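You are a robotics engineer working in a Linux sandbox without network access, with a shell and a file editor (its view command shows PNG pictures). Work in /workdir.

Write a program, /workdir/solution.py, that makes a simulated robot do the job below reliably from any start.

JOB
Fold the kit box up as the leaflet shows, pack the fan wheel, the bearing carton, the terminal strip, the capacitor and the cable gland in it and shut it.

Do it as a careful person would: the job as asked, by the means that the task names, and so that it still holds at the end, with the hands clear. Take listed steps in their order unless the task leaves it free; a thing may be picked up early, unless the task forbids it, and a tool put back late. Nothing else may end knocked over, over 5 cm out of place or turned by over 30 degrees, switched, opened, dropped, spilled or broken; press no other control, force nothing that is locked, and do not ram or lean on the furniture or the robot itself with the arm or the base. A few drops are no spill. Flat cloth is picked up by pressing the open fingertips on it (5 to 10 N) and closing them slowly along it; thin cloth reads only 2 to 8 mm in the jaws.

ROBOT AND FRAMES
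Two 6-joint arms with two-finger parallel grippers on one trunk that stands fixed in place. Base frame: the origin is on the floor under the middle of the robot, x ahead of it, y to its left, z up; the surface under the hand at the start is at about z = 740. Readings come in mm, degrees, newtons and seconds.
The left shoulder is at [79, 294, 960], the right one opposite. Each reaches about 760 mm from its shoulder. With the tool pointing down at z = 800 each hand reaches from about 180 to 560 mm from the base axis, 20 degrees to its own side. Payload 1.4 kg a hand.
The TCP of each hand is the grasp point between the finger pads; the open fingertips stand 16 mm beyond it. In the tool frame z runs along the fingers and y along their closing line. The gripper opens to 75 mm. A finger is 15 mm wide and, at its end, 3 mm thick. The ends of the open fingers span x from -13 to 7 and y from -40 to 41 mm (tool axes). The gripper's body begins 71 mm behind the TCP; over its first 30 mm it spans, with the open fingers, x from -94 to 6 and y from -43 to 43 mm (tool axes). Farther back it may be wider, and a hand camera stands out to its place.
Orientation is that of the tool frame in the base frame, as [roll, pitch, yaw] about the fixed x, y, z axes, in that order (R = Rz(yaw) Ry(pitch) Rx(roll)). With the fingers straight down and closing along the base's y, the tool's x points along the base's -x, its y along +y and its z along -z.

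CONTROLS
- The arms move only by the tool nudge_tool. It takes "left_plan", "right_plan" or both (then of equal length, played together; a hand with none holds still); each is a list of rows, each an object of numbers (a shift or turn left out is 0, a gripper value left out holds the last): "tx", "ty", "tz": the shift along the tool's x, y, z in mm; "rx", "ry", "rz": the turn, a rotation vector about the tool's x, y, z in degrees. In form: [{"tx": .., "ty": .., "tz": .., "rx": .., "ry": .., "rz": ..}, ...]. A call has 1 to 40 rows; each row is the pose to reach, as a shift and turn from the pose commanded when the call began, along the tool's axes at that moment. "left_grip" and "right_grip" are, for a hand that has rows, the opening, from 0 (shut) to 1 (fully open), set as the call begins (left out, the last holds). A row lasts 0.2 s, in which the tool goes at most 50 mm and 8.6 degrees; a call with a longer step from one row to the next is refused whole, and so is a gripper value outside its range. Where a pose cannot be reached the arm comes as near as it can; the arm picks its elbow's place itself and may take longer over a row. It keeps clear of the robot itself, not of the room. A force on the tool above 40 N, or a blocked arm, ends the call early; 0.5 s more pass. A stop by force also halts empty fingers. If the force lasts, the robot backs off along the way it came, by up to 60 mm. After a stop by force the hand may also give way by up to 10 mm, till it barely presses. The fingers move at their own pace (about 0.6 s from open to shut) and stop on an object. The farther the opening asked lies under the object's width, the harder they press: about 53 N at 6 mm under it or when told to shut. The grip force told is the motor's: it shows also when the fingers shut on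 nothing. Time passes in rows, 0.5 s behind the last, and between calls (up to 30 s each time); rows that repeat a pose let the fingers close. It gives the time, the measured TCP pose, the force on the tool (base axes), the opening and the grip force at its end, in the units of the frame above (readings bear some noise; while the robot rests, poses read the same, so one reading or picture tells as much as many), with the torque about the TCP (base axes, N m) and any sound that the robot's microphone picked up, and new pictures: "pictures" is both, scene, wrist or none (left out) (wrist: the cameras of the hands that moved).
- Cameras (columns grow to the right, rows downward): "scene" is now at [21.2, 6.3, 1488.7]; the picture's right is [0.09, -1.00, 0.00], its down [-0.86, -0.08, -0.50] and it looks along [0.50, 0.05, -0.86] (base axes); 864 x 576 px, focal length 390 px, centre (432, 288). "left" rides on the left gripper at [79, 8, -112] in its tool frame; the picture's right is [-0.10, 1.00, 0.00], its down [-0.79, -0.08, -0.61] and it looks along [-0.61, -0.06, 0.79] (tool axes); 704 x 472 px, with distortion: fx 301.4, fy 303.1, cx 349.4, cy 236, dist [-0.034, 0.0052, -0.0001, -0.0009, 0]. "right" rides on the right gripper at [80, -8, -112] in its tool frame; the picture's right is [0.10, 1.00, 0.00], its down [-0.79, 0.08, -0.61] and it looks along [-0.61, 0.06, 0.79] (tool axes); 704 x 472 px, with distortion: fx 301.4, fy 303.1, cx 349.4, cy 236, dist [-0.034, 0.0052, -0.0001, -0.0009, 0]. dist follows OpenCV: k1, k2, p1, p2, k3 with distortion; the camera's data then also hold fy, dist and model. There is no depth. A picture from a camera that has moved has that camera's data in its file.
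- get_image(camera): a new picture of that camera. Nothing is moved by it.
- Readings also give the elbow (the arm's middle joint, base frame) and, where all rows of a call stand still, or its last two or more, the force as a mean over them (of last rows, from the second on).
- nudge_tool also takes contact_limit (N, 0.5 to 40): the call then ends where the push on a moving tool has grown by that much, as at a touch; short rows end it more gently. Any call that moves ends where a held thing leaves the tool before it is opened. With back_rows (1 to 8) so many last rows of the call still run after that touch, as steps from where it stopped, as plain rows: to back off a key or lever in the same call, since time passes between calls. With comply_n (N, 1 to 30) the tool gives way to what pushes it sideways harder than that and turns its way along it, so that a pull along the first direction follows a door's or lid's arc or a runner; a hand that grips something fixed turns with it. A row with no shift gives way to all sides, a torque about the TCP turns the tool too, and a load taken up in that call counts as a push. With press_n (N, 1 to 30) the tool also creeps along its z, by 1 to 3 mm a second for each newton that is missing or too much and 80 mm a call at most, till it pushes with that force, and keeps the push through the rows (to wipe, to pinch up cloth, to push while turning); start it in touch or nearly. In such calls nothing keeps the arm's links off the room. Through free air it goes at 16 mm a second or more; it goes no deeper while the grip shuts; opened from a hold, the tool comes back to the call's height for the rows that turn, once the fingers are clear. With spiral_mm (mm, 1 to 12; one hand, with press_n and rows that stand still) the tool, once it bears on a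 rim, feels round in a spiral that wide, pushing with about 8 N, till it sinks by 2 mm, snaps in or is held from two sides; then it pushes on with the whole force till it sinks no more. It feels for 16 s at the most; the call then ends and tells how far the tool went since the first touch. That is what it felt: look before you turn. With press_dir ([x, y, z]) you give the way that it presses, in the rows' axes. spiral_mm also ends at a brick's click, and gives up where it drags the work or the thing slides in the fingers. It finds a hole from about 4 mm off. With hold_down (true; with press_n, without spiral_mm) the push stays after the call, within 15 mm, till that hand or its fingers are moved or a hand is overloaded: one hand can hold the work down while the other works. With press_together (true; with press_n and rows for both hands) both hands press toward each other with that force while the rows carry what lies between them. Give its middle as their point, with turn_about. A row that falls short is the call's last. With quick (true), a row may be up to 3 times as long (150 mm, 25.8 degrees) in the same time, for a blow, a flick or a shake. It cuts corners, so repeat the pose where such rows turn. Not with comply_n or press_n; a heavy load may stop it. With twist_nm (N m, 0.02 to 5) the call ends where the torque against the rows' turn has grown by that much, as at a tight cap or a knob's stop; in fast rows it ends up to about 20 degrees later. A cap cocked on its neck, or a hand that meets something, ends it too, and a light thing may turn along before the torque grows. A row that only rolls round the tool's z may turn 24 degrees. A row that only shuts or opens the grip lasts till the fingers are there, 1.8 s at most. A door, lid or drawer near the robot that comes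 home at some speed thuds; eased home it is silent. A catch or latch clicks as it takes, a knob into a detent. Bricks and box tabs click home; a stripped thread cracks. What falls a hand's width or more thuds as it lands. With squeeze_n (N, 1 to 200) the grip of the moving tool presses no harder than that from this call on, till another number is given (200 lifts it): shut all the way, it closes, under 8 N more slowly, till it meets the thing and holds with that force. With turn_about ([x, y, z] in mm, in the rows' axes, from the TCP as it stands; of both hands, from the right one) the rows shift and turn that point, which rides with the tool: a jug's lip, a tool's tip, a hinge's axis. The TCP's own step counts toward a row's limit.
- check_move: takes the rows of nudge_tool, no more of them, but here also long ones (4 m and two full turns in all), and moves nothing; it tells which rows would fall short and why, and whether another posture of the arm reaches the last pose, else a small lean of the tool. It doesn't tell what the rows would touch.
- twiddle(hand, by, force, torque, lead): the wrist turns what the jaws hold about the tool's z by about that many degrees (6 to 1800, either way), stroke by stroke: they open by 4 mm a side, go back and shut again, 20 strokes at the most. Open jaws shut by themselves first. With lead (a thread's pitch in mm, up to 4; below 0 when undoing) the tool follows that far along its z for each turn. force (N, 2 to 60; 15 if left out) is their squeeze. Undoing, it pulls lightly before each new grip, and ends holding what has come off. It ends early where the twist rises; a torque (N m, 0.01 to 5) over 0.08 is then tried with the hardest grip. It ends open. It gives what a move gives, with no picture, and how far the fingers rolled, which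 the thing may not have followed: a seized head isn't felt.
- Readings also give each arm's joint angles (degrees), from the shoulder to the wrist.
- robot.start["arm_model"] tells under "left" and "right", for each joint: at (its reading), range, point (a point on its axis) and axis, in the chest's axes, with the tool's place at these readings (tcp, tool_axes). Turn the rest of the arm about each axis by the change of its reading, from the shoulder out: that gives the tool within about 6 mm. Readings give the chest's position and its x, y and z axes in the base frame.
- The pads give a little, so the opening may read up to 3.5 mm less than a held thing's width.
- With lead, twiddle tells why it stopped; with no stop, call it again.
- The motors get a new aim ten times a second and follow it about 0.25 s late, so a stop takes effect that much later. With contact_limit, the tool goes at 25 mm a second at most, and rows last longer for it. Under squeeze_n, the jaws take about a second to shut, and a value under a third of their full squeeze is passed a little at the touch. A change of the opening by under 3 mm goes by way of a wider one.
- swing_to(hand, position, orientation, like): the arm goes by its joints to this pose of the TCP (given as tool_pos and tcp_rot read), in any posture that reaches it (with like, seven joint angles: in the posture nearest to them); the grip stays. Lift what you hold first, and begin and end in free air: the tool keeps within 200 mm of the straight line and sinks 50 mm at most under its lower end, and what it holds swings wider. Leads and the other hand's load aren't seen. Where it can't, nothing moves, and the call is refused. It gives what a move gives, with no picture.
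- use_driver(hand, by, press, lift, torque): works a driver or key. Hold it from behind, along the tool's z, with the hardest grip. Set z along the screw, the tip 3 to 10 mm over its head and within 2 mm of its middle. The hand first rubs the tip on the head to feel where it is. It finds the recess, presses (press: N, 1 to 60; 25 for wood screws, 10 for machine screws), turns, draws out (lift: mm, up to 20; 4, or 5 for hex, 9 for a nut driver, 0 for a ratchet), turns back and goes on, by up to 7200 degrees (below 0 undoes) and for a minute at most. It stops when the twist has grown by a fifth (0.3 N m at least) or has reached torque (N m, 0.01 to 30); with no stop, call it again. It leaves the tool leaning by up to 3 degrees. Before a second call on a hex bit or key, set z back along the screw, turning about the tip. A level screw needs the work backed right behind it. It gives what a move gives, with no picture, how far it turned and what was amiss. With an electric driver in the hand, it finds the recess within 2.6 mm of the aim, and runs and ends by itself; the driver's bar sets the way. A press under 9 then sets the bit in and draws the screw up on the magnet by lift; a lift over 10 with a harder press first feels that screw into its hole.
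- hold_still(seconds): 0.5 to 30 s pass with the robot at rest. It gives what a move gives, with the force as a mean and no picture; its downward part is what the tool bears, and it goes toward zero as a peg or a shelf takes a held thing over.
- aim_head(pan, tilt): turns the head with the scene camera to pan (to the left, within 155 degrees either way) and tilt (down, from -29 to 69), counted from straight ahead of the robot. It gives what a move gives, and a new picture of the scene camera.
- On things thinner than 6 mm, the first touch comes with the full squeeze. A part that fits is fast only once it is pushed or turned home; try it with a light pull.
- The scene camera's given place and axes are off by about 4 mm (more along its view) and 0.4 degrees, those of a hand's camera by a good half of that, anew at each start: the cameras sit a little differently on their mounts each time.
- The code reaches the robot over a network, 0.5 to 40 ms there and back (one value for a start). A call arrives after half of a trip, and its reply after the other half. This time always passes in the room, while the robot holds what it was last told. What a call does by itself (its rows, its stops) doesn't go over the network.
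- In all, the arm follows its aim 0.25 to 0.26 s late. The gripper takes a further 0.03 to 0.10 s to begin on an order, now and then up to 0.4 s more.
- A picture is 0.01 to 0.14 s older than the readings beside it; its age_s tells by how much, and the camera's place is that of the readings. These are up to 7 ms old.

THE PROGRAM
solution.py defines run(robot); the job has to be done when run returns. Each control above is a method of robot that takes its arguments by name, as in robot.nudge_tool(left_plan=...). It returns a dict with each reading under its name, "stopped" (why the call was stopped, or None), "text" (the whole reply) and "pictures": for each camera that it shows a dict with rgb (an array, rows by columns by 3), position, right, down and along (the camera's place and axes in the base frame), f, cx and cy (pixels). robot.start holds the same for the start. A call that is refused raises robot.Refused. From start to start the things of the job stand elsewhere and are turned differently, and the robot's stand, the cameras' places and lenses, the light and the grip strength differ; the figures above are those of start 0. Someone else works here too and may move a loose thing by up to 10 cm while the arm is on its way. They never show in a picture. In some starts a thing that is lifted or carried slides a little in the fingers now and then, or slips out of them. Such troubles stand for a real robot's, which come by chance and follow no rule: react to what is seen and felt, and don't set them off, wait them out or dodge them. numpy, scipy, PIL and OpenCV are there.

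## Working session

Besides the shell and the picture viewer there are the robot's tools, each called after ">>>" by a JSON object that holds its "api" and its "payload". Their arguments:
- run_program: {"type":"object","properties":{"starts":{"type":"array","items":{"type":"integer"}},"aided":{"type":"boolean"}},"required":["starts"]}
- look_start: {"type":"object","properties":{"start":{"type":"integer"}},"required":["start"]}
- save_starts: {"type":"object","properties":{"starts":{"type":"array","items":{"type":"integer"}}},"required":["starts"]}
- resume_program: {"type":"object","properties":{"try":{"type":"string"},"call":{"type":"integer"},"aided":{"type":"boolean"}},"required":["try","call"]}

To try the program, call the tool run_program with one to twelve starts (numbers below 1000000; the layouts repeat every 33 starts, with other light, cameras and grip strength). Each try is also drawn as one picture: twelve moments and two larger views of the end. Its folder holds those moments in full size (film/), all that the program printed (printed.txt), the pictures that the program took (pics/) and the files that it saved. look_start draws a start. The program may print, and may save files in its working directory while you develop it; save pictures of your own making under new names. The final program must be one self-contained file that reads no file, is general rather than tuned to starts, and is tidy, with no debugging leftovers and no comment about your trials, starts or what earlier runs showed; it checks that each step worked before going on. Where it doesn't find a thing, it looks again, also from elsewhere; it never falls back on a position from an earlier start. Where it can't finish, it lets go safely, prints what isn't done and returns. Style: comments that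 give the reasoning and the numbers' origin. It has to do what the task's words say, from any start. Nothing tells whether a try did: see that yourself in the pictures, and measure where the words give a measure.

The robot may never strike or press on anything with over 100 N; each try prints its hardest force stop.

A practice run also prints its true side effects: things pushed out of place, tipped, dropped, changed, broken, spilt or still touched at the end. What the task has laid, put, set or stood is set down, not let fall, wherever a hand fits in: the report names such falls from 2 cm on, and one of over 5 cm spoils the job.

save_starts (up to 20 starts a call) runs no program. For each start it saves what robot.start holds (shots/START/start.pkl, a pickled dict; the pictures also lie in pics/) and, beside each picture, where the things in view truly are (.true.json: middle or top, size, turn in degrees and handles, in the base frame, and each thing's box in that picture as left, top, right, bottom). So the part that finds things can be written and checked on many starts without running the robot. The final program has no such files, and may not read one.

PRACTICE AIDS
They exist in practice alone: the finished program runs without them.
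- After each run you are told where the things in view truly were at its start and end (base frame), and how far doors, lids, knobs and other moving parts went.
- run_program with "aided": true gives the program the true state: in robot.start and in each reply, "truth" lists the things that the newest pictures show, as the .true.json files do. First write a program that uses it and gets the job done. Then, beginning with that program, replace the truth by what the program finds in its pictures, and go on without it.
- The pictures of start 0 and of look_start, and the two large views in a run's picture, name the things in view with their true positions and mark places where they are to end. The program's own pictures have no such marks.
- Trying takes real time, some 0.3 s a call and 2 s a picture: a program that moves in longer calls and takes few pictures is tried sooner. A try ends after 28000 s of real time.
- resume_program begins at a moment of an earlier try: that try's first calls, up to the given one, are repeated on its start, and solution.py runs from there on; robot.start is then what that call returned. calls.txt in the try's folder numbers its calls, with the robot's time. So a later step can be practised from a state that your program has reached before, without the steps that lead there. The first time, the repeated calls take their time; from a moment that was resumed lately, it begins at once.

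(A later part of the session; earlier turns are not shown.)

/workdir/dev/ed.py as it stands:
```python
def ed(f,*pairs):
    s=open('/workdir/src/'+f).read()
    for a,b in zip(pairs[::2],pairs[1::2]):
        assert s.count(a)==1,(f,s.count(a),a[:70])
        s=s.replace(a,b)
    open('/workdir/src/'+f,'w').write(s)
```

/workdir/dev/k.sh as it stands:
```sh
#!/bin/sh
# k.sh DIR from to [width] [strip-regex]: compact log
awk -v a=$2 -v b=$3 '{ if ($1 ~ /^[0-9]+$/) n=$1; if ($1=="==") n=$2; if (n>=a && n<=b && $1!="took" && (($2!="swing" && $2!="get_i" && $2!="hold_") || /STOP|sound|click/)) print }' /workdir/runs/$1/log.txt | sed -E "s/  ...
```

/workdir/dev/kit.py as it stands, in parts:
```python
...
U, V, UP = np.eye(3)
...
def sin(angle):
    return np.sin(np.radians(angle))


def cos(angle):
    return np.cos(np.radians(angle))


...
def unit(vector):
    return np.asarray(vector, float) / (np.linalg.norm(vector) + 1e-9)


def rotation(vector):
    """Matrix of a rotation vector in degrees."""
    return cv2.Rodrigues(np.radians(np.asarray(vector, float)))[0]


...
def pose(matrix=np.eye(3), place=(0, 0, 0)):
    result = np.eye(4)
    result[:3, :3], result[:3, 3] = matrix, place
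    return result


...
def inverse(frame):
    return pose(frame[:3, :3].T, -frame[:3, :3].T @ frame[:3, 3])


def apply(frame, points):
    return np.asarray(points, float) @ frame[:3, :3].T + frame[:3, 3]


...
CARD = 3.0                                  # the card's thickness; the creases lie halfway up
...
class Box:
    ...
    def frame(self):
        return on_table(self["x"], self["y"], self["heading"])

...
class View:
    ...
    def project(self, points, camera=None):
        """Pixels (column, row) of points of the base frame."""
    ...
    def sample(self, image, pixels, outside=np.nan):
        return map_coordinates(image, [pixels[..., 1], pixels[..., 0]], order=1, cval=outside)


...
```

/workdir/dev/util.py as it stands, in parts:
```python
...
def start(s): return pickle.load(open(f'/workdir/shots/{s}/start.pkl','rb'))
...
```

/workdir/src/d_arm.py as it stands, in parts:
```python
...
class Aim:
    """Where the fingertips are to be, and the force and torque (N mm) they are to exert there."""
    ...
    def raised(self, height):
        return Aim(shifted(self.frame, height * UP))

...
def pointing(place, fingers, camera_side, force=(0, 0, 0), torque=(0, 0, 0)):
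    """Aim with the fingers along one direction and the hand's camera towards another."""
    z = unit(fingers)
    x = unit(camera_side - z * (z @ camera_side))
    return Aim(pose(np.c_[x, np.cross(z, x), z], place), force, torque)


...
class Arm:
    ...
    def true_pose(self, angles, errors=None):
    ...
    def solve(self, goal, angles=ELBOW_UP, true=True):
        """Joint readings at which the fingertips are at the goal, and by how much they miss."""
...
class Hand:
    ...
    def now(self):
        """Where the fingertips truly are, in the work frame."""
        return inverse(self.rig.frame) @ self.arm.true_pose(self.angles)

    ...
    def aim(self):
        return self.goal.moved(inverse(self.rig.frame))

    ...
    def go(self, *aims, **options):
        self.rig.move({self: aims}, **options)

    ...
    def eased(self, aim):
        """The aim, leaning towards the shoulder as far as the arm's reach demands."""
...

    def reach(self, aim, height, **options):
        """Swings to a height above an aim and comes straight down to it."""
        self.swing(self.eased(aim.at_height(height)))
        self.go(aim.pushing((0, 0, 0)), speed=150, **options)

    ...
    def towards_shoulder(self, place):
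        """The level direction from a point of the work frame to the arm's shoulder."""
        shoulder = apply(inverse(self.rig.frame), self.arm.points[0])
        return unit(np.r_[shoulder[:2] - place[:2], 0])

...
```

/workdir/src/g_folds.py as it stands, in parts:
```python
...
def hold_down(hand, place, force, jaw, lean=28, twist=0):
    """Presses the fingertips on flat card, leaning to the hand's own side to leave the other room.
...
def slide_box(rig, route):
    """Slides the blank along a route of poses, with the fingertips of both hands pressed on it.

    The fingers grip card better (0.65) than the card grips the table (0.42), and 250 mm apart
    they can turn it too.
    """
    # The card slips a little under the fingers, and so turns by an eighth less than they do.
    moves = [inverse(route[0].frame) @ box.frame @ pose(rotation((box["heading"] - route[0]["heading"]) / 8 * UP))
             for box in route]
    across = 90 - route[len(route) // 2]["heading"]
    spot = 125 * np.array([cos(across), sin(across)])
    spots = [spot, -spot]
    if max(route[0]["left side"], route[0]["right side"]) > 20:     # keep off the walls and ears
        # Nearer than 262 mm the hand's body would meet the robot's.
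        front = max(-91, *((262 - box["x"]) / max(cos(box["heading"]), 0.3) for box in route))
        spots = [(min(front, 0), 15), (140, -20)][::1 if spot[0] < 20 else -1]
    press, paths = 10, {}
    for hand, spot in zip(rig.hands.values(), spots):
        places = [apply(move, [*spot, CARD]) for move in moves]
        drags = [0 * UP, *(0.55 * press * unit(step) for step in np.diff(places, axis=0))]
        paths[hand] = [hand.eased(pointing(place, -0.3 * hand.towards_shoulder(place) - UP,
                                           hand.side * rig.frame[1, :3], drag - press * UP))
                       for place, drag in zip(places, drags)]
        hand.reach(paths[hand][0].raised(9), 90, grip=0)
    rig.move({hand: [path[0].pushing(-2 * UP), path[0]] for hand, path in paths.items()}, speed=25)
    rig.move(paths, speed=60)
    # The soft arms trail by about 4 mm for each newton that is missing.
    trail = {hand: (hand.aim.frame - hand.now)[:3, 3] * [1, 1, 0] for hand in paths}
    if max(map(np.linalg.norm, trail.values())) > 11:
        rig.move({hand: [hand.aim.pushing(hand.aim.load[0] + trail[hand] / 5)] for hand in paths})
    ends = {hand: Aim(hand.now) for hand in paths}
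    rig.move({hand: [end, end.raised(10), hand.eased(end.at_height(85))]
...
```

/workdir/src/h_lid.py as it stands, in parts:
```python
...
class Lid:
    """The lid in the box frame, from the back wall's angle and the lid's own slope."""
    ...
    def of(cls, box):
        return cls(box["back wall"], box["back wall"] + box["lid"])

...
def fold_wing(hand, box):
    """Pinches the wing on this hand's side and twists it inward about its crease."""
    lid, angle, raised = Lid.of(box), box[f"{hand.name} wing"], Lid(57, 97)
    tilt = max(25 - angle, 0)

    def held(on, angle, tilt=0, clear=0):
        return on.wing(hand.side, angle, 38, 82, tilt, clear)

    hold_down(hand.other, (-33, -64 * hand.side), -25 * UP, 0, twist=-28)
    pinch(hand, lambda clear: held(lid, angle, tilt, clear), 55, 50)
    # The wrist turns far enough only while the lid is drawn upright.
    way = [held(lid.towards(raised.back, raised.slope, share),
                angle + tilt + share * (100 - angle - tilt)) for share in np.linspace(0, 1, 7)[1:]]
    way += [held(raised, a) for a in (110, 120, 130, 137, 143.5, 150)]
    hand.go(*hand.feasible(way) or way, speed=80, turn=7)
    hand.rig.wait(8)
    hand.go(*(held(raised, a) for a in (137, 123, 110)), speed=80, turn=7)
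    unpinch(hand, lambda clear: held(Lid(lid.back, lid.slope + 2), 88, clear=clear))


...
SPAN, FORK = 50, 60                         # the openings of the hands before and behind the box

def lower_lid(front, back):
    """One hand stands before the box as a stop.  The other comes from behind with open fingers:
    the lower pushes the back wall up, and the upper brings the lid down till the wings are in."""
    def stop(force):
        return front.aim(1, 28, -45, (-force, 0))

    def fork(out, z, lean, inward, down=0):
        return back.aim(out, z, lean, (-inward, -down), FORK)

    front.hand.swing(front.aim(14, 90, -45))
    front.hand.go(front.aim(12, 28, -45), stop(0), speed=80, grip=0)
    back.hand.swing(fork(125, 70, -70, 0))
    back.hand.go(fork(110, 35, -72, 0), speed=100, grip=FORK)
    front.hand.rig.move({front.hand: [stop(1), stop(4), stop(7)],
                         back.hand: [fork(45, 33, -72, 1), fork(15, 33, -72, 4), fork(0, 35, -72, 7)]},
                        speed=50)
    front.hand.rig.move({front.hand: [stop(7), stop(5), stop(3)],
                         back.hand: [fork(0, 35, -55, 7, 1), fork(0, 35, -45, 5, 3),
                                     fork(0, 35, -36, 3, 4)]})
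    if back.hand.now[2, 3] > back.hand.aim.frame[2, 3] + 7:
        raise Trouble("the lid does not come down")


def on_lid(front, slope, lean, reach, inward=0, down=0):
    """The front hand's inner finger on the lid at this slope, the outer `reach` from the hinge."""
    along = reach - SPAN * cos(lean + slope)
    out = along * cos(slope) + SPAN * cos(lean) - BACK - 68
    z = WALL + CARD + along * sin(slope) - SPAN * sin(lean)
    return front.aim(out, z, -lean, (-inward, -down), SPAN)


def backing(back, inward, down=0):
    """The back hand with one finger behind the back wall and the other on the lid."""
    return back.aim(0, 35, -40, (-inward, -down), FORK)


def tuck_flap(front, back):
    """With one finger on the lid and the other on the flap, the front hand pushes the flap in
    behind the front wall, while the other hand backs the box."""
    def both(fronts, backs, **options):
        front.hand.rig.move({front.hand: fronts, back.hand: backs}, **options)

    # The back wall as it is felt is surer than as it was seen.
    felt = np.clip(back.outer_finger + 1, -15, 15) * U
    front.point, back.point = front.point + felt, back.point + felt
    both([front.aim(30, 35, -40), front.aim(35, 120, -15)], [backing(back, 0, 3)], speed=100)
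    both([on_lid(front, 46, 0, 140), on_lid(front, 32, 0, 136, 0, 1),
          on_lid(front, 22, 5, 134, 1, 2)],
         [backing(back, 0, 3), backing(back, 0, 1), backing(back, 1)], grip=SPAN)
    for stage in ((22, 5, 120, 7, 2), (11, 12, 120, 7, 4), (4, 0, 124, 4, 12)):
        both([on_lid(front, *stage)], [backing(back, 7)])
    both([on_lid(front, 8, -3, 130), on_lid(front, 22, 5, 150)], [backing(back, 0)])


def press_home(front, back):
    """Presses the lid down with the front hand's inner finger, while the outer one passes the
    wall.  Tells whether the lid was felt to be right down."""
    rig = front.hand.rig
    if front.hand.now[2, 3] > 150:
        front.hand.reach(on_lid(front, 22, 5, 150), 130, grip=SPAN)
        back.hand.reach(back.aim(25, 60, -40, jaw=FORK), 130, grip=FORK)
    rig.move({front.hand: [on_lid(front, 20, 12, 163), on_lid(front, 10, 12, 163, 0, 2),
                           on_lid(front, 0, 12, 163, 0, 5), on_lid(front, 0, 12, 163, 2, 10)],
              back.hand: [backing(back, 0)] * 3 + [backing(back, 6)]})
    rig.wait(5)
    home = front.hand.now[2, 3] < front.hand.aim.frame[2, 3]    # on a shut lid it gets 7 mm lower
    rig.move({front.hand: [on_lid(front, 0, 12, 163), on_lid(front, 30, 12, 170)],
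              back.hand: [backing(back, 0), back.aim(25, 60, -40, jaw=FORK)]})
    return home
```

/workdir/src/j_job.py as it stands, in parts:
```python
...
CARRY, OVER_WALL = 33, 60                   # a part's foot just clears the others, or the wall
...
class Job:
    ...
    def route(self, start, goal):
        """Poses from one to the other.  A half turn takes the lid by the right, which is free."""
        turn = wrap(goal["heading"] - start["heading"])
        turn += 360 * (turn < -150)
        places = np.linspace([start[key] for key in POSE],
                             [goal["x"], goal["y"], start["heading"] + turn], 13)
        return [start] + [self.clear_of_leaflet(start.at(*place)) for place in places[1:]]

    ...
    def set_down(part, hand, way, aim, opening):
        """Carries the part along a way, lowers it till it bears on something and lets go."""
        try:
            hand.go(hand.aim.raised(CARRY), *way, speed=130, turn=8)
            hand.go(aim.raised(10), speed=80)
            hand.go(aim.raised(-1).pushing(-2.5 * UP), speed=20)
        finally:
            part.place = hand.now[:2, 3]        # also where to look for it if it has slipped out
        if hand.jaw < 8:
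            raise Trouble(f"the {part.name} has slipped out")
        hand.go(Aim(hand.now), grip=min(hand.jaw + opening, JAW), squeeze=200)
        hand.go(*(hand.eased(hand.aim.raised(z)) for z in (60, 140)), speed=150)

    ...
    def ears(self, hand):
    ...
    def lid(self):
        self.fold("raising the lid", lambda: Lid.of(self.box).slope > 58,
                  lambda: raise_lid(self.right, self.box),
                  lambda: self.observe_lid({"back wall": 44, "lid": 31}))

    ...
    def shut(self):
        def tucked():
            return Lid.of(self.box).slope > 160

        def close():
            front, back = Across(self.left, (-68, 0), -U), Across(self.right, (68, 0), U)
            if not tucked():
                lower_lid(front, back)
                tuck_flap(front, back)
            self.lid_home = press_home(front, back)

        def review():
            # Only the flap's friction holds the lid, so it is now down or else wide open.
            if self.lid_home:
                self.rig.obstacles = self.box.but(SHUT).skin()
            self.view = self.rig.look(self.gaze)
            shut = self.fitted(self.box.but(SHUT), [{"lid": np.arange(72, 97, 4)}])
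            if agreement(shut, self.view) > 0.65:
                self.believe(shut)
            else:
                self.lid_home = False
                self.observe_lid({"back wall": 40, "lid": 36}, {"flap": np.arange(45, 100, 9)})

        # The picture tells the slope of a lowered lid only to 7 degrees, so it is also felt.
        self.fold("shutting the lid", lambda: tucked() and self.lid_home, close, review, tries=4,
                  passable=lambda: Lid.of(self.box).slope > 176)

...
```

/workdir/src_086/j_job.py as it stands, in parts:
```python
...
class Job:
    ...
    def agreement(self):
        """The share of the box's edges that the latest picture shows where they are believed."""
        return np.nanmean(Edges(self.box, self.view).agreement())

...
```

>>> {"api": "run_program", "payload": {"starts": [22], "aided": true}}

```text
start 22: the program ran to its end; ended at 503 s after 397 calls; force stops 15, the hardest at 51 N; side effects: none; picture: runs/089_start22/film.png
truly, at the start (base frame, mm): kit box middle [357.0, -150.0, 741.0], turned -100.0 degrees; fan wheel middle [432.0, -461.0, 749.0], turned -139.0 degrees; kit box inside top [359.0, -150.0, 743.0], turned -100.0 degrees; bearing carton middle [468.0, 291.0, 748.0], turned -92.0 degrees; terminal strip middle [496.0, 214.0, 751.0], turned -76.0 degrees; capacitor middle [239.0, 185.0, 749.0], turned -16.0 degrees; cable gland middle [335.0, -437.0, 751.0], turned -87.0 degrees; kit box right side middle [333.0, -282.0, 741.0], turned to 0.0 degrees (shut 90.0, open 0.0); kit box right back ear middle [421.0, -298.0, 741.0], turned to 0.0 degrees (shut 90.0, open 0.0); kit box right lid wing middle [508.0, -303.0, 741.0], turned to 0.0 degrees (shut 90.0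, open 0.0); kit box right front ear middle [243.0, -266.0, 741.0], turned to -0.0 degrees (shut 90.0, open 0.0); kit box back wall middle [445.0, -166.0, 741.0], turned to -0.0 degrees (shut 90.0, open 0.0); kit box lid middle [528.0, -181.0, 741.0], turned to -0.0 degrees (shut 90.0, open 0.0); kit box front wall middle [269.0, -134.0, 741.0], turned to -0.0 degrees (shut 90.0, open 0.0); kit box wall top middle [244.0, -130.0, 741.0], turned to -0.0 degrees (shut 90.0, open 0.0); kit box inner wall middle [219.0, -125.0, 741.0], turned to -0.0 degrees (shut 90.0, open 0.0)
truly, at the end (base frame, mm): kit box middle [206.0, -349.0, 742.0], turned -87.0 degrees; kit box inside top [208.0, -349.0, 743.0], turned -87.0 degrees; bearing carton middle [468.0, 291.0, 748.0], turned -92.0 degrees; terminal strip middle [496.0, 214.0, 751.0], turned -76.0 degrees; capacitor middle [239.0, 185.0, 749.0], turned -16.0 degrees; kit box left back ear middle [288.0, -212.0, 742.0], turned to 0.2 degrees (shut 90.0, open 0.0); kit box left lid wing middle [376.0, -218.0, 742.0], turned to 0.0 degrees (shut 90.0, open 0.0); kit box left side middle [200.0, -215.0, 742.0], turned to -0.0 degrees (shut 90.0, open 0.0); kit box back wall middle [295.0, -345.0, 742.0], turned to -0.0 degrees (shut 90.0, open 0.0); kit box lid middle [379.0, -341.0, 742.0], turned to -0.0 degrees (shut 90.0, open 0.0); kit box left front ear middle [108.0, -220.0, 742.0], turned to 0.4 degrees (shut 90.0, open 0.0); kit box lid flap middle [458.0, -338.0, 742.0], turned to 0.3 degrees (shut 90.0, open 0.0); kit box right back ear middle [300.0, -479.0, 742.0], turned to 0.2 degrees (shut 90.0, open 0.0); kit box right side middle [212.0, -483.0, 742.0], turned to 0.0 degrees (shut 90.0, open 0.0);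 leaflet middle [716.0, -6.0, 873.0], turned -72.0 degrees
truly, parts that move: kit box right side turns from 90 (shut) to 0 (open) degrees: 0 at the start, 0 to 0 on the way, 0 at the end; kit box right back ear turns from 90 (shut) to 0 (open) degrees: 0 at the start, 0 to 0.2 on the way, 0.2 at the end; kit box right lid wing turns from 90 (shut) to 0 (open) degrees: 0 at the start, 0 to 0 on the way, 0 at the end; kit box right front ear turns from 90 (shut) to 0 (open) degrees: -0 at the start, -0 to 0.2 on the way, 0.1 at the end; kit box back wall turns from 90 (shut) to 0 (open) degrees: -0 at the start, -0.3 to 0.1 on the way, -0 at the end; kit box lid turns from 90 (shut) to 0 (open) degrees: -0 at the start, -0 to -0 on the way, -0 at the end; kit box front wall turns from 90 (shut) to 0 (open) degrees: -0 at the start, -0.1 to 0.4 on the way, -0.1 at the end; kit box wall top turns from 90 (shut) to 0 (open) degrees: -0 at the start, -0 to 0.4 on the way, 0.3 at the end
left (-25, -62) 28 0 ok | ok | ok | ok | r10:o:2.0 r10:o:2.0
left (-25, -66) 28 -14 ok | r10:o:1.0 r10:o:1.0 | ok | ok | ok
left (-15, -66) 28 -28 ok | Hright hand out of reach, approached as f | Hstopped in row 7 (right hand): the force | ok | Hright hand out of reach, approached as f
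left (-25, -66) 34 0 Hstopped in row 6 (right hand): the force | ok | ok | ok | ok
left (-20, -66) 34 -14 ok | ok | ok | ok | ok
right (-25, -62) 28 0 Hstopped in row 6 (left hand): the force  | ok | ok | ok | ok
right (-25, -66) 28 -14 ok | ok | Hstopped in row 6 (left hand): the force  | ok | Hstopped in row 9 (left hand): the force 
right (-15, -66) 28 -28 ok | ok | ok | ok | ok
right (-25, -66) 34 0 ok | Hstopped in row 6 (left hand): the force  | ok | ok | ok
right (-20, -66) 34 -14 ok | Hstopped in row 6 (left hand): the force  | ok | ok | ok
(298, -69, -5) (328, -80, -22) left hand out of reach, approached as fa | ok | ok | right hand out of reach, approached as f | ok
(328, -80, -22) (305, -60, 22) right hand out of reach, approached as f | ok | ok | stopped in row 3 (right hand): the force | ok
(320, 0, 0) (330, 80, 22) swing_to was refused: it found no way th | swing_to was refused: it found no way th | swing_to was refused: it found no way th | ok | ok
(320, -80, -10) (375, -15, -90) stopped in row 3 (left hand): the force  | stopped in row 3 (right hand): the force | stopped in row 6 (left hand): the force  | ok | stopped in row 3 (left hand): the force 
(300, -60, 22) (340, -15, -78) stopped in row 8 (left hand): the force  | stopped in row 7 (right hand): the force | stopped in row 14 (left hand): the force | right hand out of reach, approached as f | ok
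```

```bash
cd /workdir && sh dev/k.sh 087_start14 456 521 210 'wt=[0-9]* |iw=[0-9]* |fw=[0-9]* |rot\\[[-0-9 ]*\\] ' | head -60
```

```text
sed: -e expression #1, char 239: Invalid range end
```

```bash
cd /workdir && sh dev/k.sh 087_start14 456 521 210 'wt=[0-9]* |iw=[0-9]* |fw=[0-9]* |aim' | head -60
```

```text
  OBS (373,-19,-89) bw=37 l=31 f=57 lw=94 rw=83 ag0.92  ERR x-3 y+0 h+0 lw+6
== 456 shut the lid
458 lower_lid:1548 |l [-69 0 28] got[-70.2 -0.9 29.3] F[0 2 0] jaw0.1 x=376 y=-19 h=-89 bw=38
460 lower_lid:1550 |r [169 0 64] got[170.7 -0.1 64 ] F[0 0 -1] jaw59.5 x=376 y=-19 h=-89 l=32 f=59 bw=38 lw=88
461 lower_lid:1551 |l [-69 0 28] got[-63.8 -0.7 31.7] F[7 0 1] jaw0.1 |r [59 0 64] got[59.8 -1.5 67.5] rot[0 2 0] F[-7 -1 0] jaw60.1 x=375 y=-21 h=-89 bw=91 l=37 f=59 lw=88
462 lower_lid:1554 |l [-69 0 28] got[-65.3 -0.7 31 ] F[3 1 -1] jaw0.1 |r [44 0 53] got[44 -0.4 50.5] F[-3 1 -3] jaw60.1 x=375 y=-21 h=-89 bw=91 l=66 f=59 lw=88
463 both:1578 |l [-102 0 120] got[-101.7 -0.4 118.1] F[1 1 0] jaw0.1 |r [46 0 54] got[45.9 0.8 52.8] F[1 -1 -2] jaw59.6 x=375 y=-18 h=-89 bw=90 l=62 f=59 lw=88 rw=87
464 both:1578 |l [-40 0 80] got[-39.5 -1.7 75.7] F[0 -1 0] jaw50.2 |r [46 0 54] got[43.9 -1.8 54.2] F[-1 1 0] jaw59.5 x=375 y=-18 h=-89 f=65 bw=90 l=70 rw=87
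465 both:1578 |l [-27 0 74] got[-19.1 -1.3 76.9] rot[0 -2 0] F[7 3 -2] jaw51.0 |r [46 0 54] got[42.4 -2 55.2] F[-6 -1 2] jaw60.3 x=376 y=-17 h=-89 f=111 l=69 bw=88 rw=87
466 both:1578 |l [-29 0 57] got[-21.7 -1 56.8] F[6 -1 -3] jaw51.0 |r [46 0 54] got[42.8 -1.9 55 ] F[-8 1 0] jaw60.4 x=376 y=-17 h=-89 f=113 l=81 bw=87 rw=87
467 both:1578 |l [-31 0 53] got[-21.4 -0.9 62.7] rot[-1 -4 -1] F[10 3 -13] jaw51.9 |r [46 0 54] got[43.5 -1.7 54.8] F[-7 0 2] jaw60.4 x=376 y=-17 h=-89 f=109 l=79 bw=86 rw=87
468 both:1578 |l [-55 0 86] got[-50.4 1.2 85.4] F[-1 -2 0] jaw50.3 |r [46 0 54] got[46.1 -0.9 54.6] F[0 1 0] jaw59.7 x=376 y=-13 h=-89 f=64 bw=89 l=67 rw=87
469 press_home:1599 |l [-71 0 43] got[-68.9 -0.3 47.8] F[4 1 -10] jaw50.0 |r [46 0 54] got[36.3 -1.8 60.3] rot[0 3 1] F[-3 0 1] jaw60.0 x=376 y=-10 h=-90 f=26 bw=89 l=87 rw=88
471 press_home:1604 |l [-72 0 109] got[-69 -1.3 107.2] F[0 -1 0] jaw50.2 |r [71 0 79] got[71.1 -2.9 74.6] F[0 0 0] jaw59.5 x=376 y=-10 h=-90 f=45 bw=82 l=65 rw=87
476 press_home:1597 |l [-56 0 86] got[-53.6 0.6 87.8] F[0 -1 -1] jaw50.3 x=376 y=-10 h=-90 f=46 l=51
478 press_home:1598 |r [70 0 79] got[55.8 3.6 117.4] rot[1 6 1] F[-3 1 -9] jaw60.0 x=376 y=-5 h=-90 l=72 f=49 bw=47 lw=87 rw=87
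479 press_home:1599 |l [-72 0 43] got[-72.9 -3.7 50.4] F[3 2 -14] jaw50.3 |r [45 0 54] got[18.7 11.6 115.1] rot[2 13 2] F[-9 0 -9] jaw60.1 x=384 y=23 h=-89 l=72 f=55 bw=48 lw=86 rw=85
481 press_home:1604 |l [-73 0 109] got[-74 -1.3 106.6] F[0 1 0] jaw50.3 |r [70 0 79] got[48.2 13.3 112.1] rot[2 8 0] F[1 -2 -7] jaw60.3 x=384 y=23 h=-89 l=83 f=55 bw=30 lw=87 rw=85
  OBS (380,24,-90) bw=24 l=45 f=54 lw=96 rw=82 ag0.94  ERR x-4 y+1 h+0 l-4 rw-4
487 carry_box:1525 |r [-63 0 90] got[-63 -4.4 86.1] F[2 -1 0] jaw59.8 x=384 y=23 h=-90 fw=90
488 carry_box:1525 |r [-63 0 24] got[-65.1 -1.7 28.1] F[0 -1 0] jaw35.6 x=384 y=23 h=-90 bw=21
489 carry_box:1526 |r [-63 0 24] got[-64 -1.6 27.2] F[0 1 0] jaw8.7 x=384 y=24 h=-90 bw=22
490 carry_box:1529 |r [-19 -5 25] got[-25.8 -6.2 26.9] F[2 0 -1] jaw8.7 x=379 y=-13 h=270 bw=23
491 carry_box:1531 |r [-19 -5 25] got[-25.5 -6.2 26.6] F[0 -1 0] jaw33.7 x=379 y=-14 h=270 bw=23
492 carry_box:1532 |r [-19 -20 83] got[-17.1 -20.3 78.9] F[1 -1 1] jaw33.7 x=379 y=-14 h=270 bw=23
493 observe:1665 |r [-19 -20 183] got[-17.8 -20.9 180.6] F[-2 2 1] jaw33.7 x=379 y=-14 h=270 f=55 l=47
  OBS (375,-13,-90) bw=25 l=45 f=53 lw=94 rw=81 ag0.93  ERR x-4 y+1 h-0 rw-4 lw+8
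497 lower_lid:1548 |l [-69 0 28] got[-68.6 -0 29.9] F[0 0 0] jaw0.0 x=379 y=-14 h=270 iw=102
499 lower_lid:1550 |r [169 0 64] got[168.8 0.7 65.8] F[-1 -1 -1] jaw59.5 x=379 y=-14 h=270 l=47 f=55 bw=23 lw=87
500 lower_lid:1551 |l [-69 0 28] got[-66.2 -0.3 31.4] F[7 0 1] jaw0.0 |r [59 0 64] got[56.6 -0.5 77.8] rot[0 3 2] F[-8 0 -3] jaw59.6 x=379 y=-13 h=-90 l=54 bw=91 f=55 rw=86
501 lower_lid:1554 |l [-69 0 28] got[-67.1 -0.4 30.8] F[3 1 -2] jaw0.0 |r [44 0 53] got[40.2 0.8 65.8] rot[-1 3 -1] F[-5 0 -10] jaw59.7 x=379 y=-12 h=-90 l=54 bw=91 f=55 rw=86
503 let_go:1709 |l [-67 0 31] got[-74.1 0.2 26.1] rot[0 2 1] F[1 0 -1] jaw14.0 x=379 y=-12 h=-90 l=54 bw=91 f=55 rw=86
505 let_go:1709 |r [40 1 66] got[37.6 1.2 72.3] F[-2 0 -3] jaw73.7 x=379 y=-12 h=-90 l=54 bw=88 f=55 lw=87
506 let_go:1716 |l [-99 0 117] got[-100.8 -2.3 113.4] F[0 1 0] jaw14.1 x=379 y=-12 h=-90 l=54 bw=88 f=55 lw=87 rw=86
507 let_go:1716 |r [68 1 156] got[66.4 -0.1 153.5] F[-1 0 0] jaw73.8 x=377 y=-7 h=270 f=55 l=52 lw=87 rw=86
512 press_home:1597 |l [-56 0 86] got[-54.5 0.5 87.5] F[-1 -1 -1] jaw49.7 x=377 y=-7 h=270 f=55 l=52
514 press_home:1598 |r [70 0 79] got[58.6 5.4 105.5] rot[1 4 1] F[-2 2 -8] jaw60.1 x=375 y=-7 h=269 f=99 l=80 bw=35 lw=87 rw=86
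515 press_home:1599 |l [-72 0 43] got[-74.3 -2.9 27 ] F[1 1 -1] jaw50.2 |r [45 0 54] got[24.4 11.8 106.1] rot[1 9 0] F[-6 1 -12] jaw60.2 x=383 y=27 h=270 f=95 l=81 bw=33 lw=87
517 press_home:1604 |l [-73 0 109] got[-75.5 1.2 105 ] F[-1 0 0] jaw50.0 |r [70 0 79] got[53.7 13.5 100.9] rot[3 6 0] F[1 -1 -5] jaw60.1 x=383 y=27 h=270 f=96 l=94 bw=10 lw=86 rw=86
  OBS (389,17,-88) bw=12 l=58 f=50 lw=90 rw=85 ag0.57  ERR x-3 y-9 h+0 f-8 l+7
```

```bash
cd /workdir && rm -rf src_087 && cp -r src src_087 && python - <<'E'
import sys; sys.path.insert(0,'dev')
from ed import ed
ed('h_lid.py',
'''hold_down(hand.other, (-33, -64 * hand.side), -25 * UP, 0, twist=-28)''',
'''hold_down(hand.other, (-22, -64 * hand.side), -25 * UP, 0, lean=32, twist=-10)''',
'''def lower_lid(front, back):''','''def lower_lid(front, back, lid):''',
'''    back.hand.go(fork(110, 35, -72, 0), speed=100, grip=FORK)''',
'''    low = min(33, lid.hinge[2] + 7)             # higher up it would fold the lid and not the wall
    back.hand.go(fork(110, low + 2, -72, 0), speed=100, grip=FORK)''',
'''[fork(45, 33, -72, 1), ''','''[fork(45, low, -72, 1), ''',
'''    for stage in ((22, 5, 120, 7, 2), (11, 12, 120, 7, 4), (4, 0, 124, 4, 12)):
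        both([on_lid(front, *stage)], [backing(back, 7)])
''',
'''    for stage in ((22, 5, 120, 7, 2), (11, 12, 120, 7, 4)):
        both([on_lid(front, *stage)], [backing(back, 7)])
    # The flap's edge is now behind the wall.  Squeezed any longer, it would stick to the finger.
    both([on_lid(front, 9, 6, 130, 0, 6), on_lid(front, 4, 0, 136, 0, 9)],
         [backing(back, 2), backing(back, 2)])
''',
'''    both([on_lid(front, 8, -3, 130), on_lid(front, 22, 5, 150)], [backing(back, 0)])''',
'''    both([on_lid(front, 8, -3, 138), on_lid(front, 22, 5, 150)], [backing(back, 0)])''',
'''    if front.hand.now[2, 3] > 150:
        front.hand.reach(on_lid(front, 22, 5, 150), 130, grip=SPAN)
        back.hand.reach(back.aim(25, 60, -40, jaw=FORK), 130, grip=FORK)
''','',
'''    home = front.hand.now[2, 3] < front.hand.aim.frame[2, 3]    # on a shut lid it gets 7 mm lower
''',
'''    # On a shut lid the hand rests 7 mm under its aim, and on a flap outside the wall 4 mm over it.
    home = abs(front.hand.now[2, 3] - front.hand.aim.frame[2, 3] + 7) < 6
''',
'''    return home
''','''    return home


def print_shows(box, view):
    """Whether the blue band on the lid's outside lies where it does on a shut box."""
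    band = np.mgrid[30:51:4, -70:71:4, 49:50].reshape(3, -1).T
    warm = view.sample(view.warm, view.project(apply(box.frame, band)))
    return np.median(warm) < 0.13               # the band has -0.05, an open box 0.3 or more
''')
ed('j_job.py',
'''        def tucked():
            return Lid.of(self.box).slope > 160

''','',
'''            if not tucked():
                lower_lid(front, back)
                tuck_flap(front, back)
''','''            lower_lid(front, back, Lid.of(self.box))
            tuck_flap(front, back)
''',
'''            if agreement(shut, self.view) > 0.65:
''','''            if print_shows(shut, self.view):
''',
'''lambda: tucked() and self.lid_home, close''','''lambda: self.lid_home, close''',
'''            hand.go(hand.aim.raised(CARRY), *way, speed=130, turn=8)''',
'''            lifted = hand.aim.raised(CARRY)
            hand.go(lifted, hand.midway(lifted, way[0]), *way, speed=130, turn=8)''')
ed('d_arm.py',
'''    def reach(self, aim, height, **options):''',
'''    def midway(self, *ends):
        """Halfway between two aims, turned the way round that the wrist's range allows."""
        frames = [self.rig.frame @ end.frame for end in ends]
        turned = self.arm.true_pose(np.mean([self.arm.solve(frame)[0] for frame in frames], 0))
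        middle = pose(turned[:3, :3], np.mean(frames, 0)[:3, 3])
        return self.eased(Aim(inverse(self.rig.frame) @ middle))

    def reach(self, aim, height, **options):''')
ed('g_folds.py',
'''    moves = [inverse(route[0].frame) @ box.frame @ pose(rotation((box["heading"] - route[0]["heading"]) / 8 * UP))
             for box in route]
    across = 90 - route[len(route) // 2]["heading"]
    spot = 125 * np.array([cos(across), sin(across)])
    spots = [spot, -spot]
    if max(route[0]["left side"], route[0]["right side"]) > 20:     # keep off the walls and ears
        # Nearer than 262 mm the hand's body would meet the robot's.
        front = max(-91, *((262 - box["x"]) / max(cos(box["heading"]), 0.3) for box in route))
        spots = [(min(front, 0), 15), (140, -20)][::1 if spot[0] < 20 else -1]
    press, paths = 10, {}
    for hand, spot in zip(rig.hands.values(), spots):
        places = [apply(move, [*spot, CARD]) for move in moves]
        drags = [0 * UP, *(0.55 * press * unit(step) for step in np.diff(places, axis=0))]
        paths[hand] = [hand.eased(pointing(place, -0.3 * hand.towards_shoulder(place) - UP,
                                           hand.side * rig.frame[1, :3], drag - press * UP))
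                       for place, drag in zip(places, drags)]
''',
'''    start, heading = route[0], route[len(route) // 2]["heading"]
    moves = [inverse(start.frame) @ box.frame
             @ pose(rotation((box["heading"] - start["heading"]) / 8 * UP)) for box in route]
    spots = {hand: 125 * hand.side * np.array([sin(heading), cos(heading)])
             for hand in rig.hands.values()}
    near = None
    if max(start["left side"], start["right side"]) > 20:
        # With the sides up, one hand presses behind the other, between the walls and ears.
        # Nearer than 262 mm its body would meet the robot's.
        front = max(-91, *((262 - box["x"]) / max(cos(box["heading"]), 0.3) for box in route))
        near = rig.left if heading < 9 else rig.right
        spots = {near: (min(front, 0), 15 * near.side), near.other: (165, -45 * near.side)}
    press, paths = 10, {}
    for hand, spot in spots.items():
        places = [apply(move, [*spot, CARD]) for move in moves]
        drags = [0 * UP, *(0.55 * press * unit(step) for step in np.diff(places, axis=0))]
        own = hand.side * rig.frame[1, :3]
        # The near hand leans to its own side, to let the other arm pass.
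        leans = [0.48 * own if hand is near else 0.3 * hand.towards_shoulder(p) for p in places]
        paths[hand] = [hand.eased(pointing(place, -lean - UP, own, drag - press * UP))
                       for place, lean, drag in zip(places, leans, drags)]
''')
E
sh dev/go.sh "film=('shut the',)"; HH=45 python dev/full.py 087 22 10 14 2>&1 | head -30 | cut -c1-200
```

```text
22 [295, -55, 0]
  fold up the left side: 29l3@start_side1265 x195 hh42  
  fold up the right side: 40r2@fold_side1284 x195 hh40  
  fold in the left ears: 3l2@fold_ear1340 x181 hh21  
  fold in the right ears: 3r5@fold_ear1337 x203 hh14  
  turn the front wall to the left hand: 31r2@slide_box1234 x222 hh41  
  roll the front wall over: 25l3@roll_front1424 x275 hh16  
  raise the back wall and the lid: 8r3@raise_lid1496 x238 hh39  park[l [50, 0] 14>28/17]
  fold in the left wing: 4l5@fold_wing1515 x220 hh-3  
  fold in the right wing: 13r5@fold_wing1515 x220 hh-20  
  fold the flap: 11r3@fold_flap1526 x233 hh-11  
  pack the bearing carton: 11l3@set_down1898 x244 hh298  park[l [50, 0] 14>33/17]
  pack the capacitor: 15l3@set_down1898 x199 hh349  park[l [50, 0] 14>34/17]
  pack the cable gland: 5r5@set_down1890 x227 hh381  park[r [50, 0] 4>27/17]
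  turn the lid to the right hand: 41r3@carry_box1544 x187 hh336  park[r [100, 0] -6>21/17]
  shut the lid: 14l3@tuck_flap1597 x275 hh51 shutting the lid did not work 
10 [359, -5, 0]
  fold up the left side: 32l3@start_side1265 x259 hh41  
  fold in the left ears: 3l5@fold_ear1336 x169 hh20  
  fold in the right ears: 4r5@fold_ear1337 x169 hh9  
  roll the front wall over: 27l3@roll_front1424 x275 hh15  
  raise the back wall and the lid: 5r3@raise_lid1496 x282 hh37  
  fold in the left wing: 9l5@fold_wing1515 x264 hh-6  
  fold in the right wing: 8r5@fold_wing1515 x264 hh-19  
  fold the flap: 23r3@fold_flap1526 x277 hh-6  
  pack the cable gland: 15r3@set_down1898 x185 hh339  park[r [50, 0] 9>34/17]
  turn the lid to the right hand: 40r3@carry_box1544 x211 hh341  park[r [100, 0] -7>22/17]
  shut the lid: 15r4@lower_lid1564 x275 hh55 shutting the lid did not work 
14 [370, -5, 0]
  fold in the left ears: 3l5@fold_ear1337 x175 hh24  
```

>>> {"api": "run_program", "payload": {"starts": [8,14,18,19,10,22,0,21,23,24,25,26], "aided": true}}

```text
start 8: the program ran to its end; ended at 885 s after 483 calls; force stops 0; side effects: none; picture: runs/090_start8/film.png
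truly, at the start (base frame, mm): kit box middle [370.0, -112.0, 741.0], turned -71.0 degrees; fan wheel middle [465.0, -326.0, 749.0], turned -102.0 degrees; kit box inside top [372.0, -112.0, 743.0], turned -71.0 degrees; bearing carton middle [442.0, 190.0, 748.0], turned -155.0 degrees; terminal strip middle [250.0, 243.0, 751.0], turned -145.0 degrees; capacitor middle [335.0, 188.0, 749.0], turned 94.0 degrees; cable gland middle [385.0, -307.0, 751.0], turned 81.0 degrees; kit box left side middle [326.0, 15.0, 741.0], turned to 0.0 degrees (shut 90.0, open 0.0); kit box left back ear middle [410.0, 43.0, 741.0], turned to 0.0 degrees (shut 90.0, open 0.0); kit box left front ear middle [239.0, -16.0, 741.0], turned to -0.0 degrees (shut 90.0, open 0.0); kit box front wall middle [286.0, -141.0, 741.0], turned to -0.0 degrees (shut 90.0, open 0.0); kit box wall top middle [261.0, -150.0, 741.0], turned to -0.0 degrees (shut 90.0, open 0.0); kit box inner wall middle [237.0, -158.0, 741.0], turned to -0.0 degrees (shut 90.0, open 0.0); kit box left lid wing middle [496.0, 62.0, 741.0], turned to 0.0 degrees (shut 90.0, open 0.0); kit box right front ear middle [327.0, -269.0, 741.0], turned to -0.0 degrees (shut 90.0, open 0.0); kit box right side middle [414.0, -239.0, 741.0], turned to 0.0 degrees (shut 90.0, open 0.0)
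truly, at the end (base frame, mm): kit box middle [367.0, -1.0, 741.0], turned 178.0 degrees; fan wheel middle [303.0, -2.0, 752.0], turned -109.0 degrees; kit box inside top [367.0, -3.0, 743.0], turned 178.0 degrees; terminal strip middle [419.0, 15.0, 754.0], turned -2.0 degrees; capacitor middle [415.0, -29.0, 752.0], turned -3.0 degrees
truly, parts that move: kit box left side turns from 90 (shut) to 0 (open) degrees: 0 at the start, 0 to 144.2 on the way, 89.7 at the end; kit box left back ear turns from 90 (shut) to 0 (open) degrees: 0 at the start, -22.6 to 154.2 on the way, 89.6 at the end; kit box left front ear turns from 90 (shut) to 0 (open) degrees: -0 at the start, -22.7 to 146 on the way, 89.6 at the end; kit box front wall turns from 90 (shut) to 0 (open) degrees: -0 at the start, -0.1 to 92 on the way, 89.5 at the end; kit box wall top turns from 90 (shut) to 0 (open) degrees: -0 at the start, -0 to 97.4 on the way, 78.8 at the end; kit box inner wall turns from 90 (shut) to 0 (open) degrees: -0 at the start, -0 to 111 on the way, 100.2 at the end; kit box left lid wing turns from 90 (shut) to 0 (open) degrees: 0 at the start, 0 to 144.4 on the way, 87.6 at the end; kit box right front ear turns from 90 (shut) to 0 (open) degrees: -0 at the start, -27.9 to 143.5 on the way, 89.6 at the end
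setting the capacitor aside: the capacitor is not in the fingers; looking again
end (372,3,-92) fw=90 wt=80 iw=99 bw=84 l=97 f=84 ls=89 lfe=90 lbe=91 lw=88 rs=89 rfe=90 rbe=84 rw=88

start 14: the program ran to its end; ended at 536 s after 294 calls; force stops 0; side effects: none; picture: runs/090_start14/film.png
truly, at the start (base frame, mm): kit box middle [474.0, -85.0, 741.0], turned -100.0 degrees; fan wheel middle [483.0, -288.0, 749.0], turned -132.0 degrees; kit box inside top [476.0, -85.0, 743.0], turned -100.0 degrees; bearing carton middle [343.0, 202.0, 748.0], turned 124.0 degrees; terminal strip middle [350.0, 107.0, 751.0], turned -145.0 degrees; capacitor middle [450.0, 258.0, 749.0], turned -174.0 degrees; cable gland middle [505.0, -375.0, 751.0], turned -154.0 degrees; kit box left front ear middle [407.0, 63.0, 741.0], turned to -0.0 degrees (shut 90.0, open 0.0); kit box right front ear middle [360.0, -201.0, 741.0], turned to -0.0 degrees (shut 90.0, open 0.0); kit box inner wall middle [336.0, -60.0, 741.0], turned to -0.0 degrees (shut 90.0, open 0.0); kit box wall top middle [361.0, -65.0, 741.0], turned to -0.0 degrees (shut 90.0, open 0.0); kit box front wall middle [386.0, -69.0, 741.0], turned to -0.0 degrees (shut 90.0, open 0.0); kit box left side middle [498.0, 47.0, 741.0], turned to 0.0 degrees (shut 90.0, open 0.0); kit box right side middle [450.0, -217.0, 741.0], turned to 0.0 degrees (shut 90.0, open 0.0); kit box right back ear middle [537.0, -233.0, 741.0], turned to 0.0 degrees (shut 90.0, open 0.0); kit box back wall middle [562.0, -101.0, 741.0], turned to -0.0 degrees (shut 90.0, open 0.0)
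truly, at the end (base frame, mm): kit box middle [385.0, -24.0, 741.0], turned -174.0 degrees; fan wheel middle [430.0, -346.0, 749.0], turned 161.0 degrees; kit box inside top [385.0, -25.0, 743.0], turned -174.0 degrees; bearing carton middle [341.0, 240.0, 748.0], turned 170.0 degrees; terminal strip middle [388.0, 327.0, 751.0], turned -85.0 degrees; capacitor middle [450.0, 258.0, 749.0], turned -174.0 degrees; cable gland middle [505.0, -375.0, 751.0], turned -154.0 degrees; kit box lid flap middle [413.0, -275.0, 742.0], turned to 0.5 degrees (shut 90.0, open 0.0); kit box right lid wing middle [282.0, -213.0, 742.0], turned to 0.3 degrees (shut 90.0, open 0.0); kit box lid middle [405.0, -196.0, 742.0], turned to -0.1 degrees (shut 90.0, open 0.0); kit box right back ear middle [306.0, -97.0, 764.0], turned to 88.3 degrees (shut 90.0, open 0.0); kit box left lid wing middle [528.0, -185.0, 742.0], turned to 0.4 degrees (shut 90.0, open 0.0); kit box back wall middle [395.0, -112.0, 742.0], turned to 0.1 degrees (shut 90.0, open 0.0)
truly, parts that move: kit box left front ear turns from 90 (shut) to 0 (open) degrees: -0 at the start, -29.8 to 146.2 on the way, 89.6 at the end; kit box right front ear turns from 90 (shut) to 0 (open) degrees: -0 at the start, -25.6 to 144.4 on the way, 89.6 at the end; kit box inner wall turns from 90 (shut) to 0 (open) degrees: -0 at the start, -0 to 111 on the way, 95.5 at the end; kit box wall top turns from 90 (shut) to 0 (open) degrees: -0 at the start, -0 to 98 on the way, 83.6 at the end; kit box front wall turns from 90 (shut) to 0 (open) degrees: -0 at the start, -0.1 to 91.8 on the way, 89.4 at the end; kit box left side turns from 90 (shut) to 0 (open) degrees: 0 at the start, 0 to 147.1 on the way, 89 at the end;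 kit box right side turns from 90 (shut) to 0 (open) degrees: 0 at the start, 0 to 145.3 on the way, 89 at the end; kit box right back ear turns from 90 (shut) to 0 (open) degrees: 0 at the start, -25.5 to 152.4 on the way, 88.3 at the end
FAILED roll the front wall over @223 call 294 Trouble('rolling the front wall did not work')
end (382,-25,-84) fw=86 wt=3 iw=90 ls=91 lfe=90 lbe=93 rs=85 rfe=89 rbe=91

start 18: the program ran to its end; ended at 882 s after 471 calls; force stops 0; side effects: none; picture: runs/090_start18/film.png
truly, at the start (base frame, mm): kit box middle [392.0, -36.0, 741.0], turned 35.0 degrees; fan wheel middle [418.0, -315.0, 749.0], turned 38.0 degrees; kit box inside top [391.0, -34.0, 743.0], turned 35.0 degrees; bearing carton middle [306.0, 316.0, 748.0], turned 146.0 degrees; terminal strip middle [232.0, 240.0, 751.0], turned -170.0 degrees; capacitor middle [265.0, 391.0, 749.0], turned -33.0 degrees; cable gland middle [324.0, -251.0, 751.0], turned 100.0 degrees; kit box left side middle [282.0, -113.0, 741.0], turned to 0.0 degrees (shut 90.0, open 0.0); kit box lid middle [292.0, 106.0, 741.0], turned to -0.0 degrees (shut 90.0, open 0.0); kit box left back ear middle [232.0, -40.0, 741.0], turned to 0.0 degrees (shut 90.0, open 0.0); kit box lid flap middle [247.0, 171.0, 741.0], turned to 0.0 degrees (shut 90.0, open 0.0); kit box right lid wing middle [392.0, 180.0, 741.0], turned to 0.0 degrees (shut 90.0, open 0.0); kit box back wall middle [341.0, 37.0, 741.0], turned to -0.0 degrees (shut 90.0, open 0.0); kit box left front ear middle [335.0, -188.0, 741.0], turned to -0.0 degrees (shut 90.0, open 0.0); kit box left lid wing middle [190.0, 37.0, 741.0], turned to 0.0 degrees (shut 90.0, open 0.0); kit box right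 back ear middle [451.0, 114.0, 741.0], turned to 0.0 degrees (shut 90.0, open 0.0)
truly, at the end (base frame, mm): kit box middle [379.0, 5.0, 741.0], turned -179.0 degrees; fan wheel middle [315.0, 3.0, 752.0], turned 30.0 degrees; kit box inside top [379.0, 3.0, 743.0], turned -179.0 degrees; terminal strip middle [436.0, 28.0, 754.0], turned 0.0 degrees; capacitor middle [424.0, -25.0, 752.0], turned -179.0 degrees; cable gland middle [370.0, -31.0, 754.0], turned 33.0 degrees
truly, parts that move: kit box left side turns from 90 (shut) to 0 (open) degrees: 0 at the start, 0 to 146.4 on the way, 89.1 at the end; kit box lid turns from 90 (shut) to 0 (open) degrees: -0 at the start, -0.1 to 95.6 on the way, 95.6 at the end; kit box left back ear turns from 90 (shut) to 0 (open) degrees: 0 at the start, -27.9 to 152 on the way, 89.5 at the end; kit box lid flap turns from 90 (shut) to 0 (open) degrees: 0 at the start, -16.8 to 113.4 on the way, 84 at the end; kit box right lid wing turns from 90 (shut) to 0 (open) degrees: 0 at the start, 0 to 146.4 on the way, 87.6 at the end; kit box back wall turns from 90 (shut) to 0 (open) degrees: -0 at the start, -0.5 to 90.6 on the way, 87.4 at the end; kit box left front ear turns from 90 (shut) to 0 (open) degrees: -0 at the start, -27.9 to 144.2 on the way, 89.6 at the end; kit box left lid wing turns from 90 (shut) to 0 (open) degrees: 0 at the start, 0 to 144.4 on the way, 87.6 at the end
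end (376,4,-90) fw=90 wt=80 iw=99 bw=84 l=98 f=81 ls=89 lfe=90 lbe=79 lw=88 rs=89 rfe=90 rbe=88 rw=88

start 19: the program ran to its end; ended at 838 s after 444 calls; force stops 0; side effects: none; picture: runs/090_start19/film.png
truly, at the start (base frame, mm): kit box middle [356.0, -145.0, 741.0], turned -101.0 degrees; fan wheel middle [456.0, -429.0, 749.0], turned 72.0 degrees; kit box inside top [357.0, -145.0, 743.0], turned -101.0 degrees; bearing carton middle [261.0, 206.0, 748.0], turned -124.0 degrees; terminal strip middle [418.0, 331.0, 751.0], turned -12.0 degrees; capacitor middle [350.0, 150.0, 749.0], turned 36.0 degrees; cable gland middle [542.0, -374.0, 751.0], turned -135.0 degrees; kit box right front ear middle [239.0, -258.0, 741.0], turned to -0.0 degrees (shut 90.0, open 0.0); kit box right side middle [329.0, -277.0, 741.0], turned to 0.0 degrees (shut 90.0, open 0.0); kit box right back ear middle [416.0, -294.0, 741.0], turned to 0.0 degrees (shut 90.0, open 0.0); kit box right lid wing middle [504.0, -301.0, 741.0], turned to 0.0 degrees (shut 90.0, open 0.0); kit box front wall middle [268.0, -127.0, 741.0], turned to -0.0 degrees (shut 90.0, open 0.0); kit box wall top middle [243.0, -122.0, 741.0], turned to -0.0 degrees (shut 90.0, open 0.0)
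truly, at the end (base frame, mm): kit box middle [369.0, 0.0, 741.0], turned 179.0 degrees; kit box inside top [369.0, -1.0, 743.0], turned 179.0 degrees; capacitor middle [417.0, -26.0, 752.0], turned 178.0 degrees
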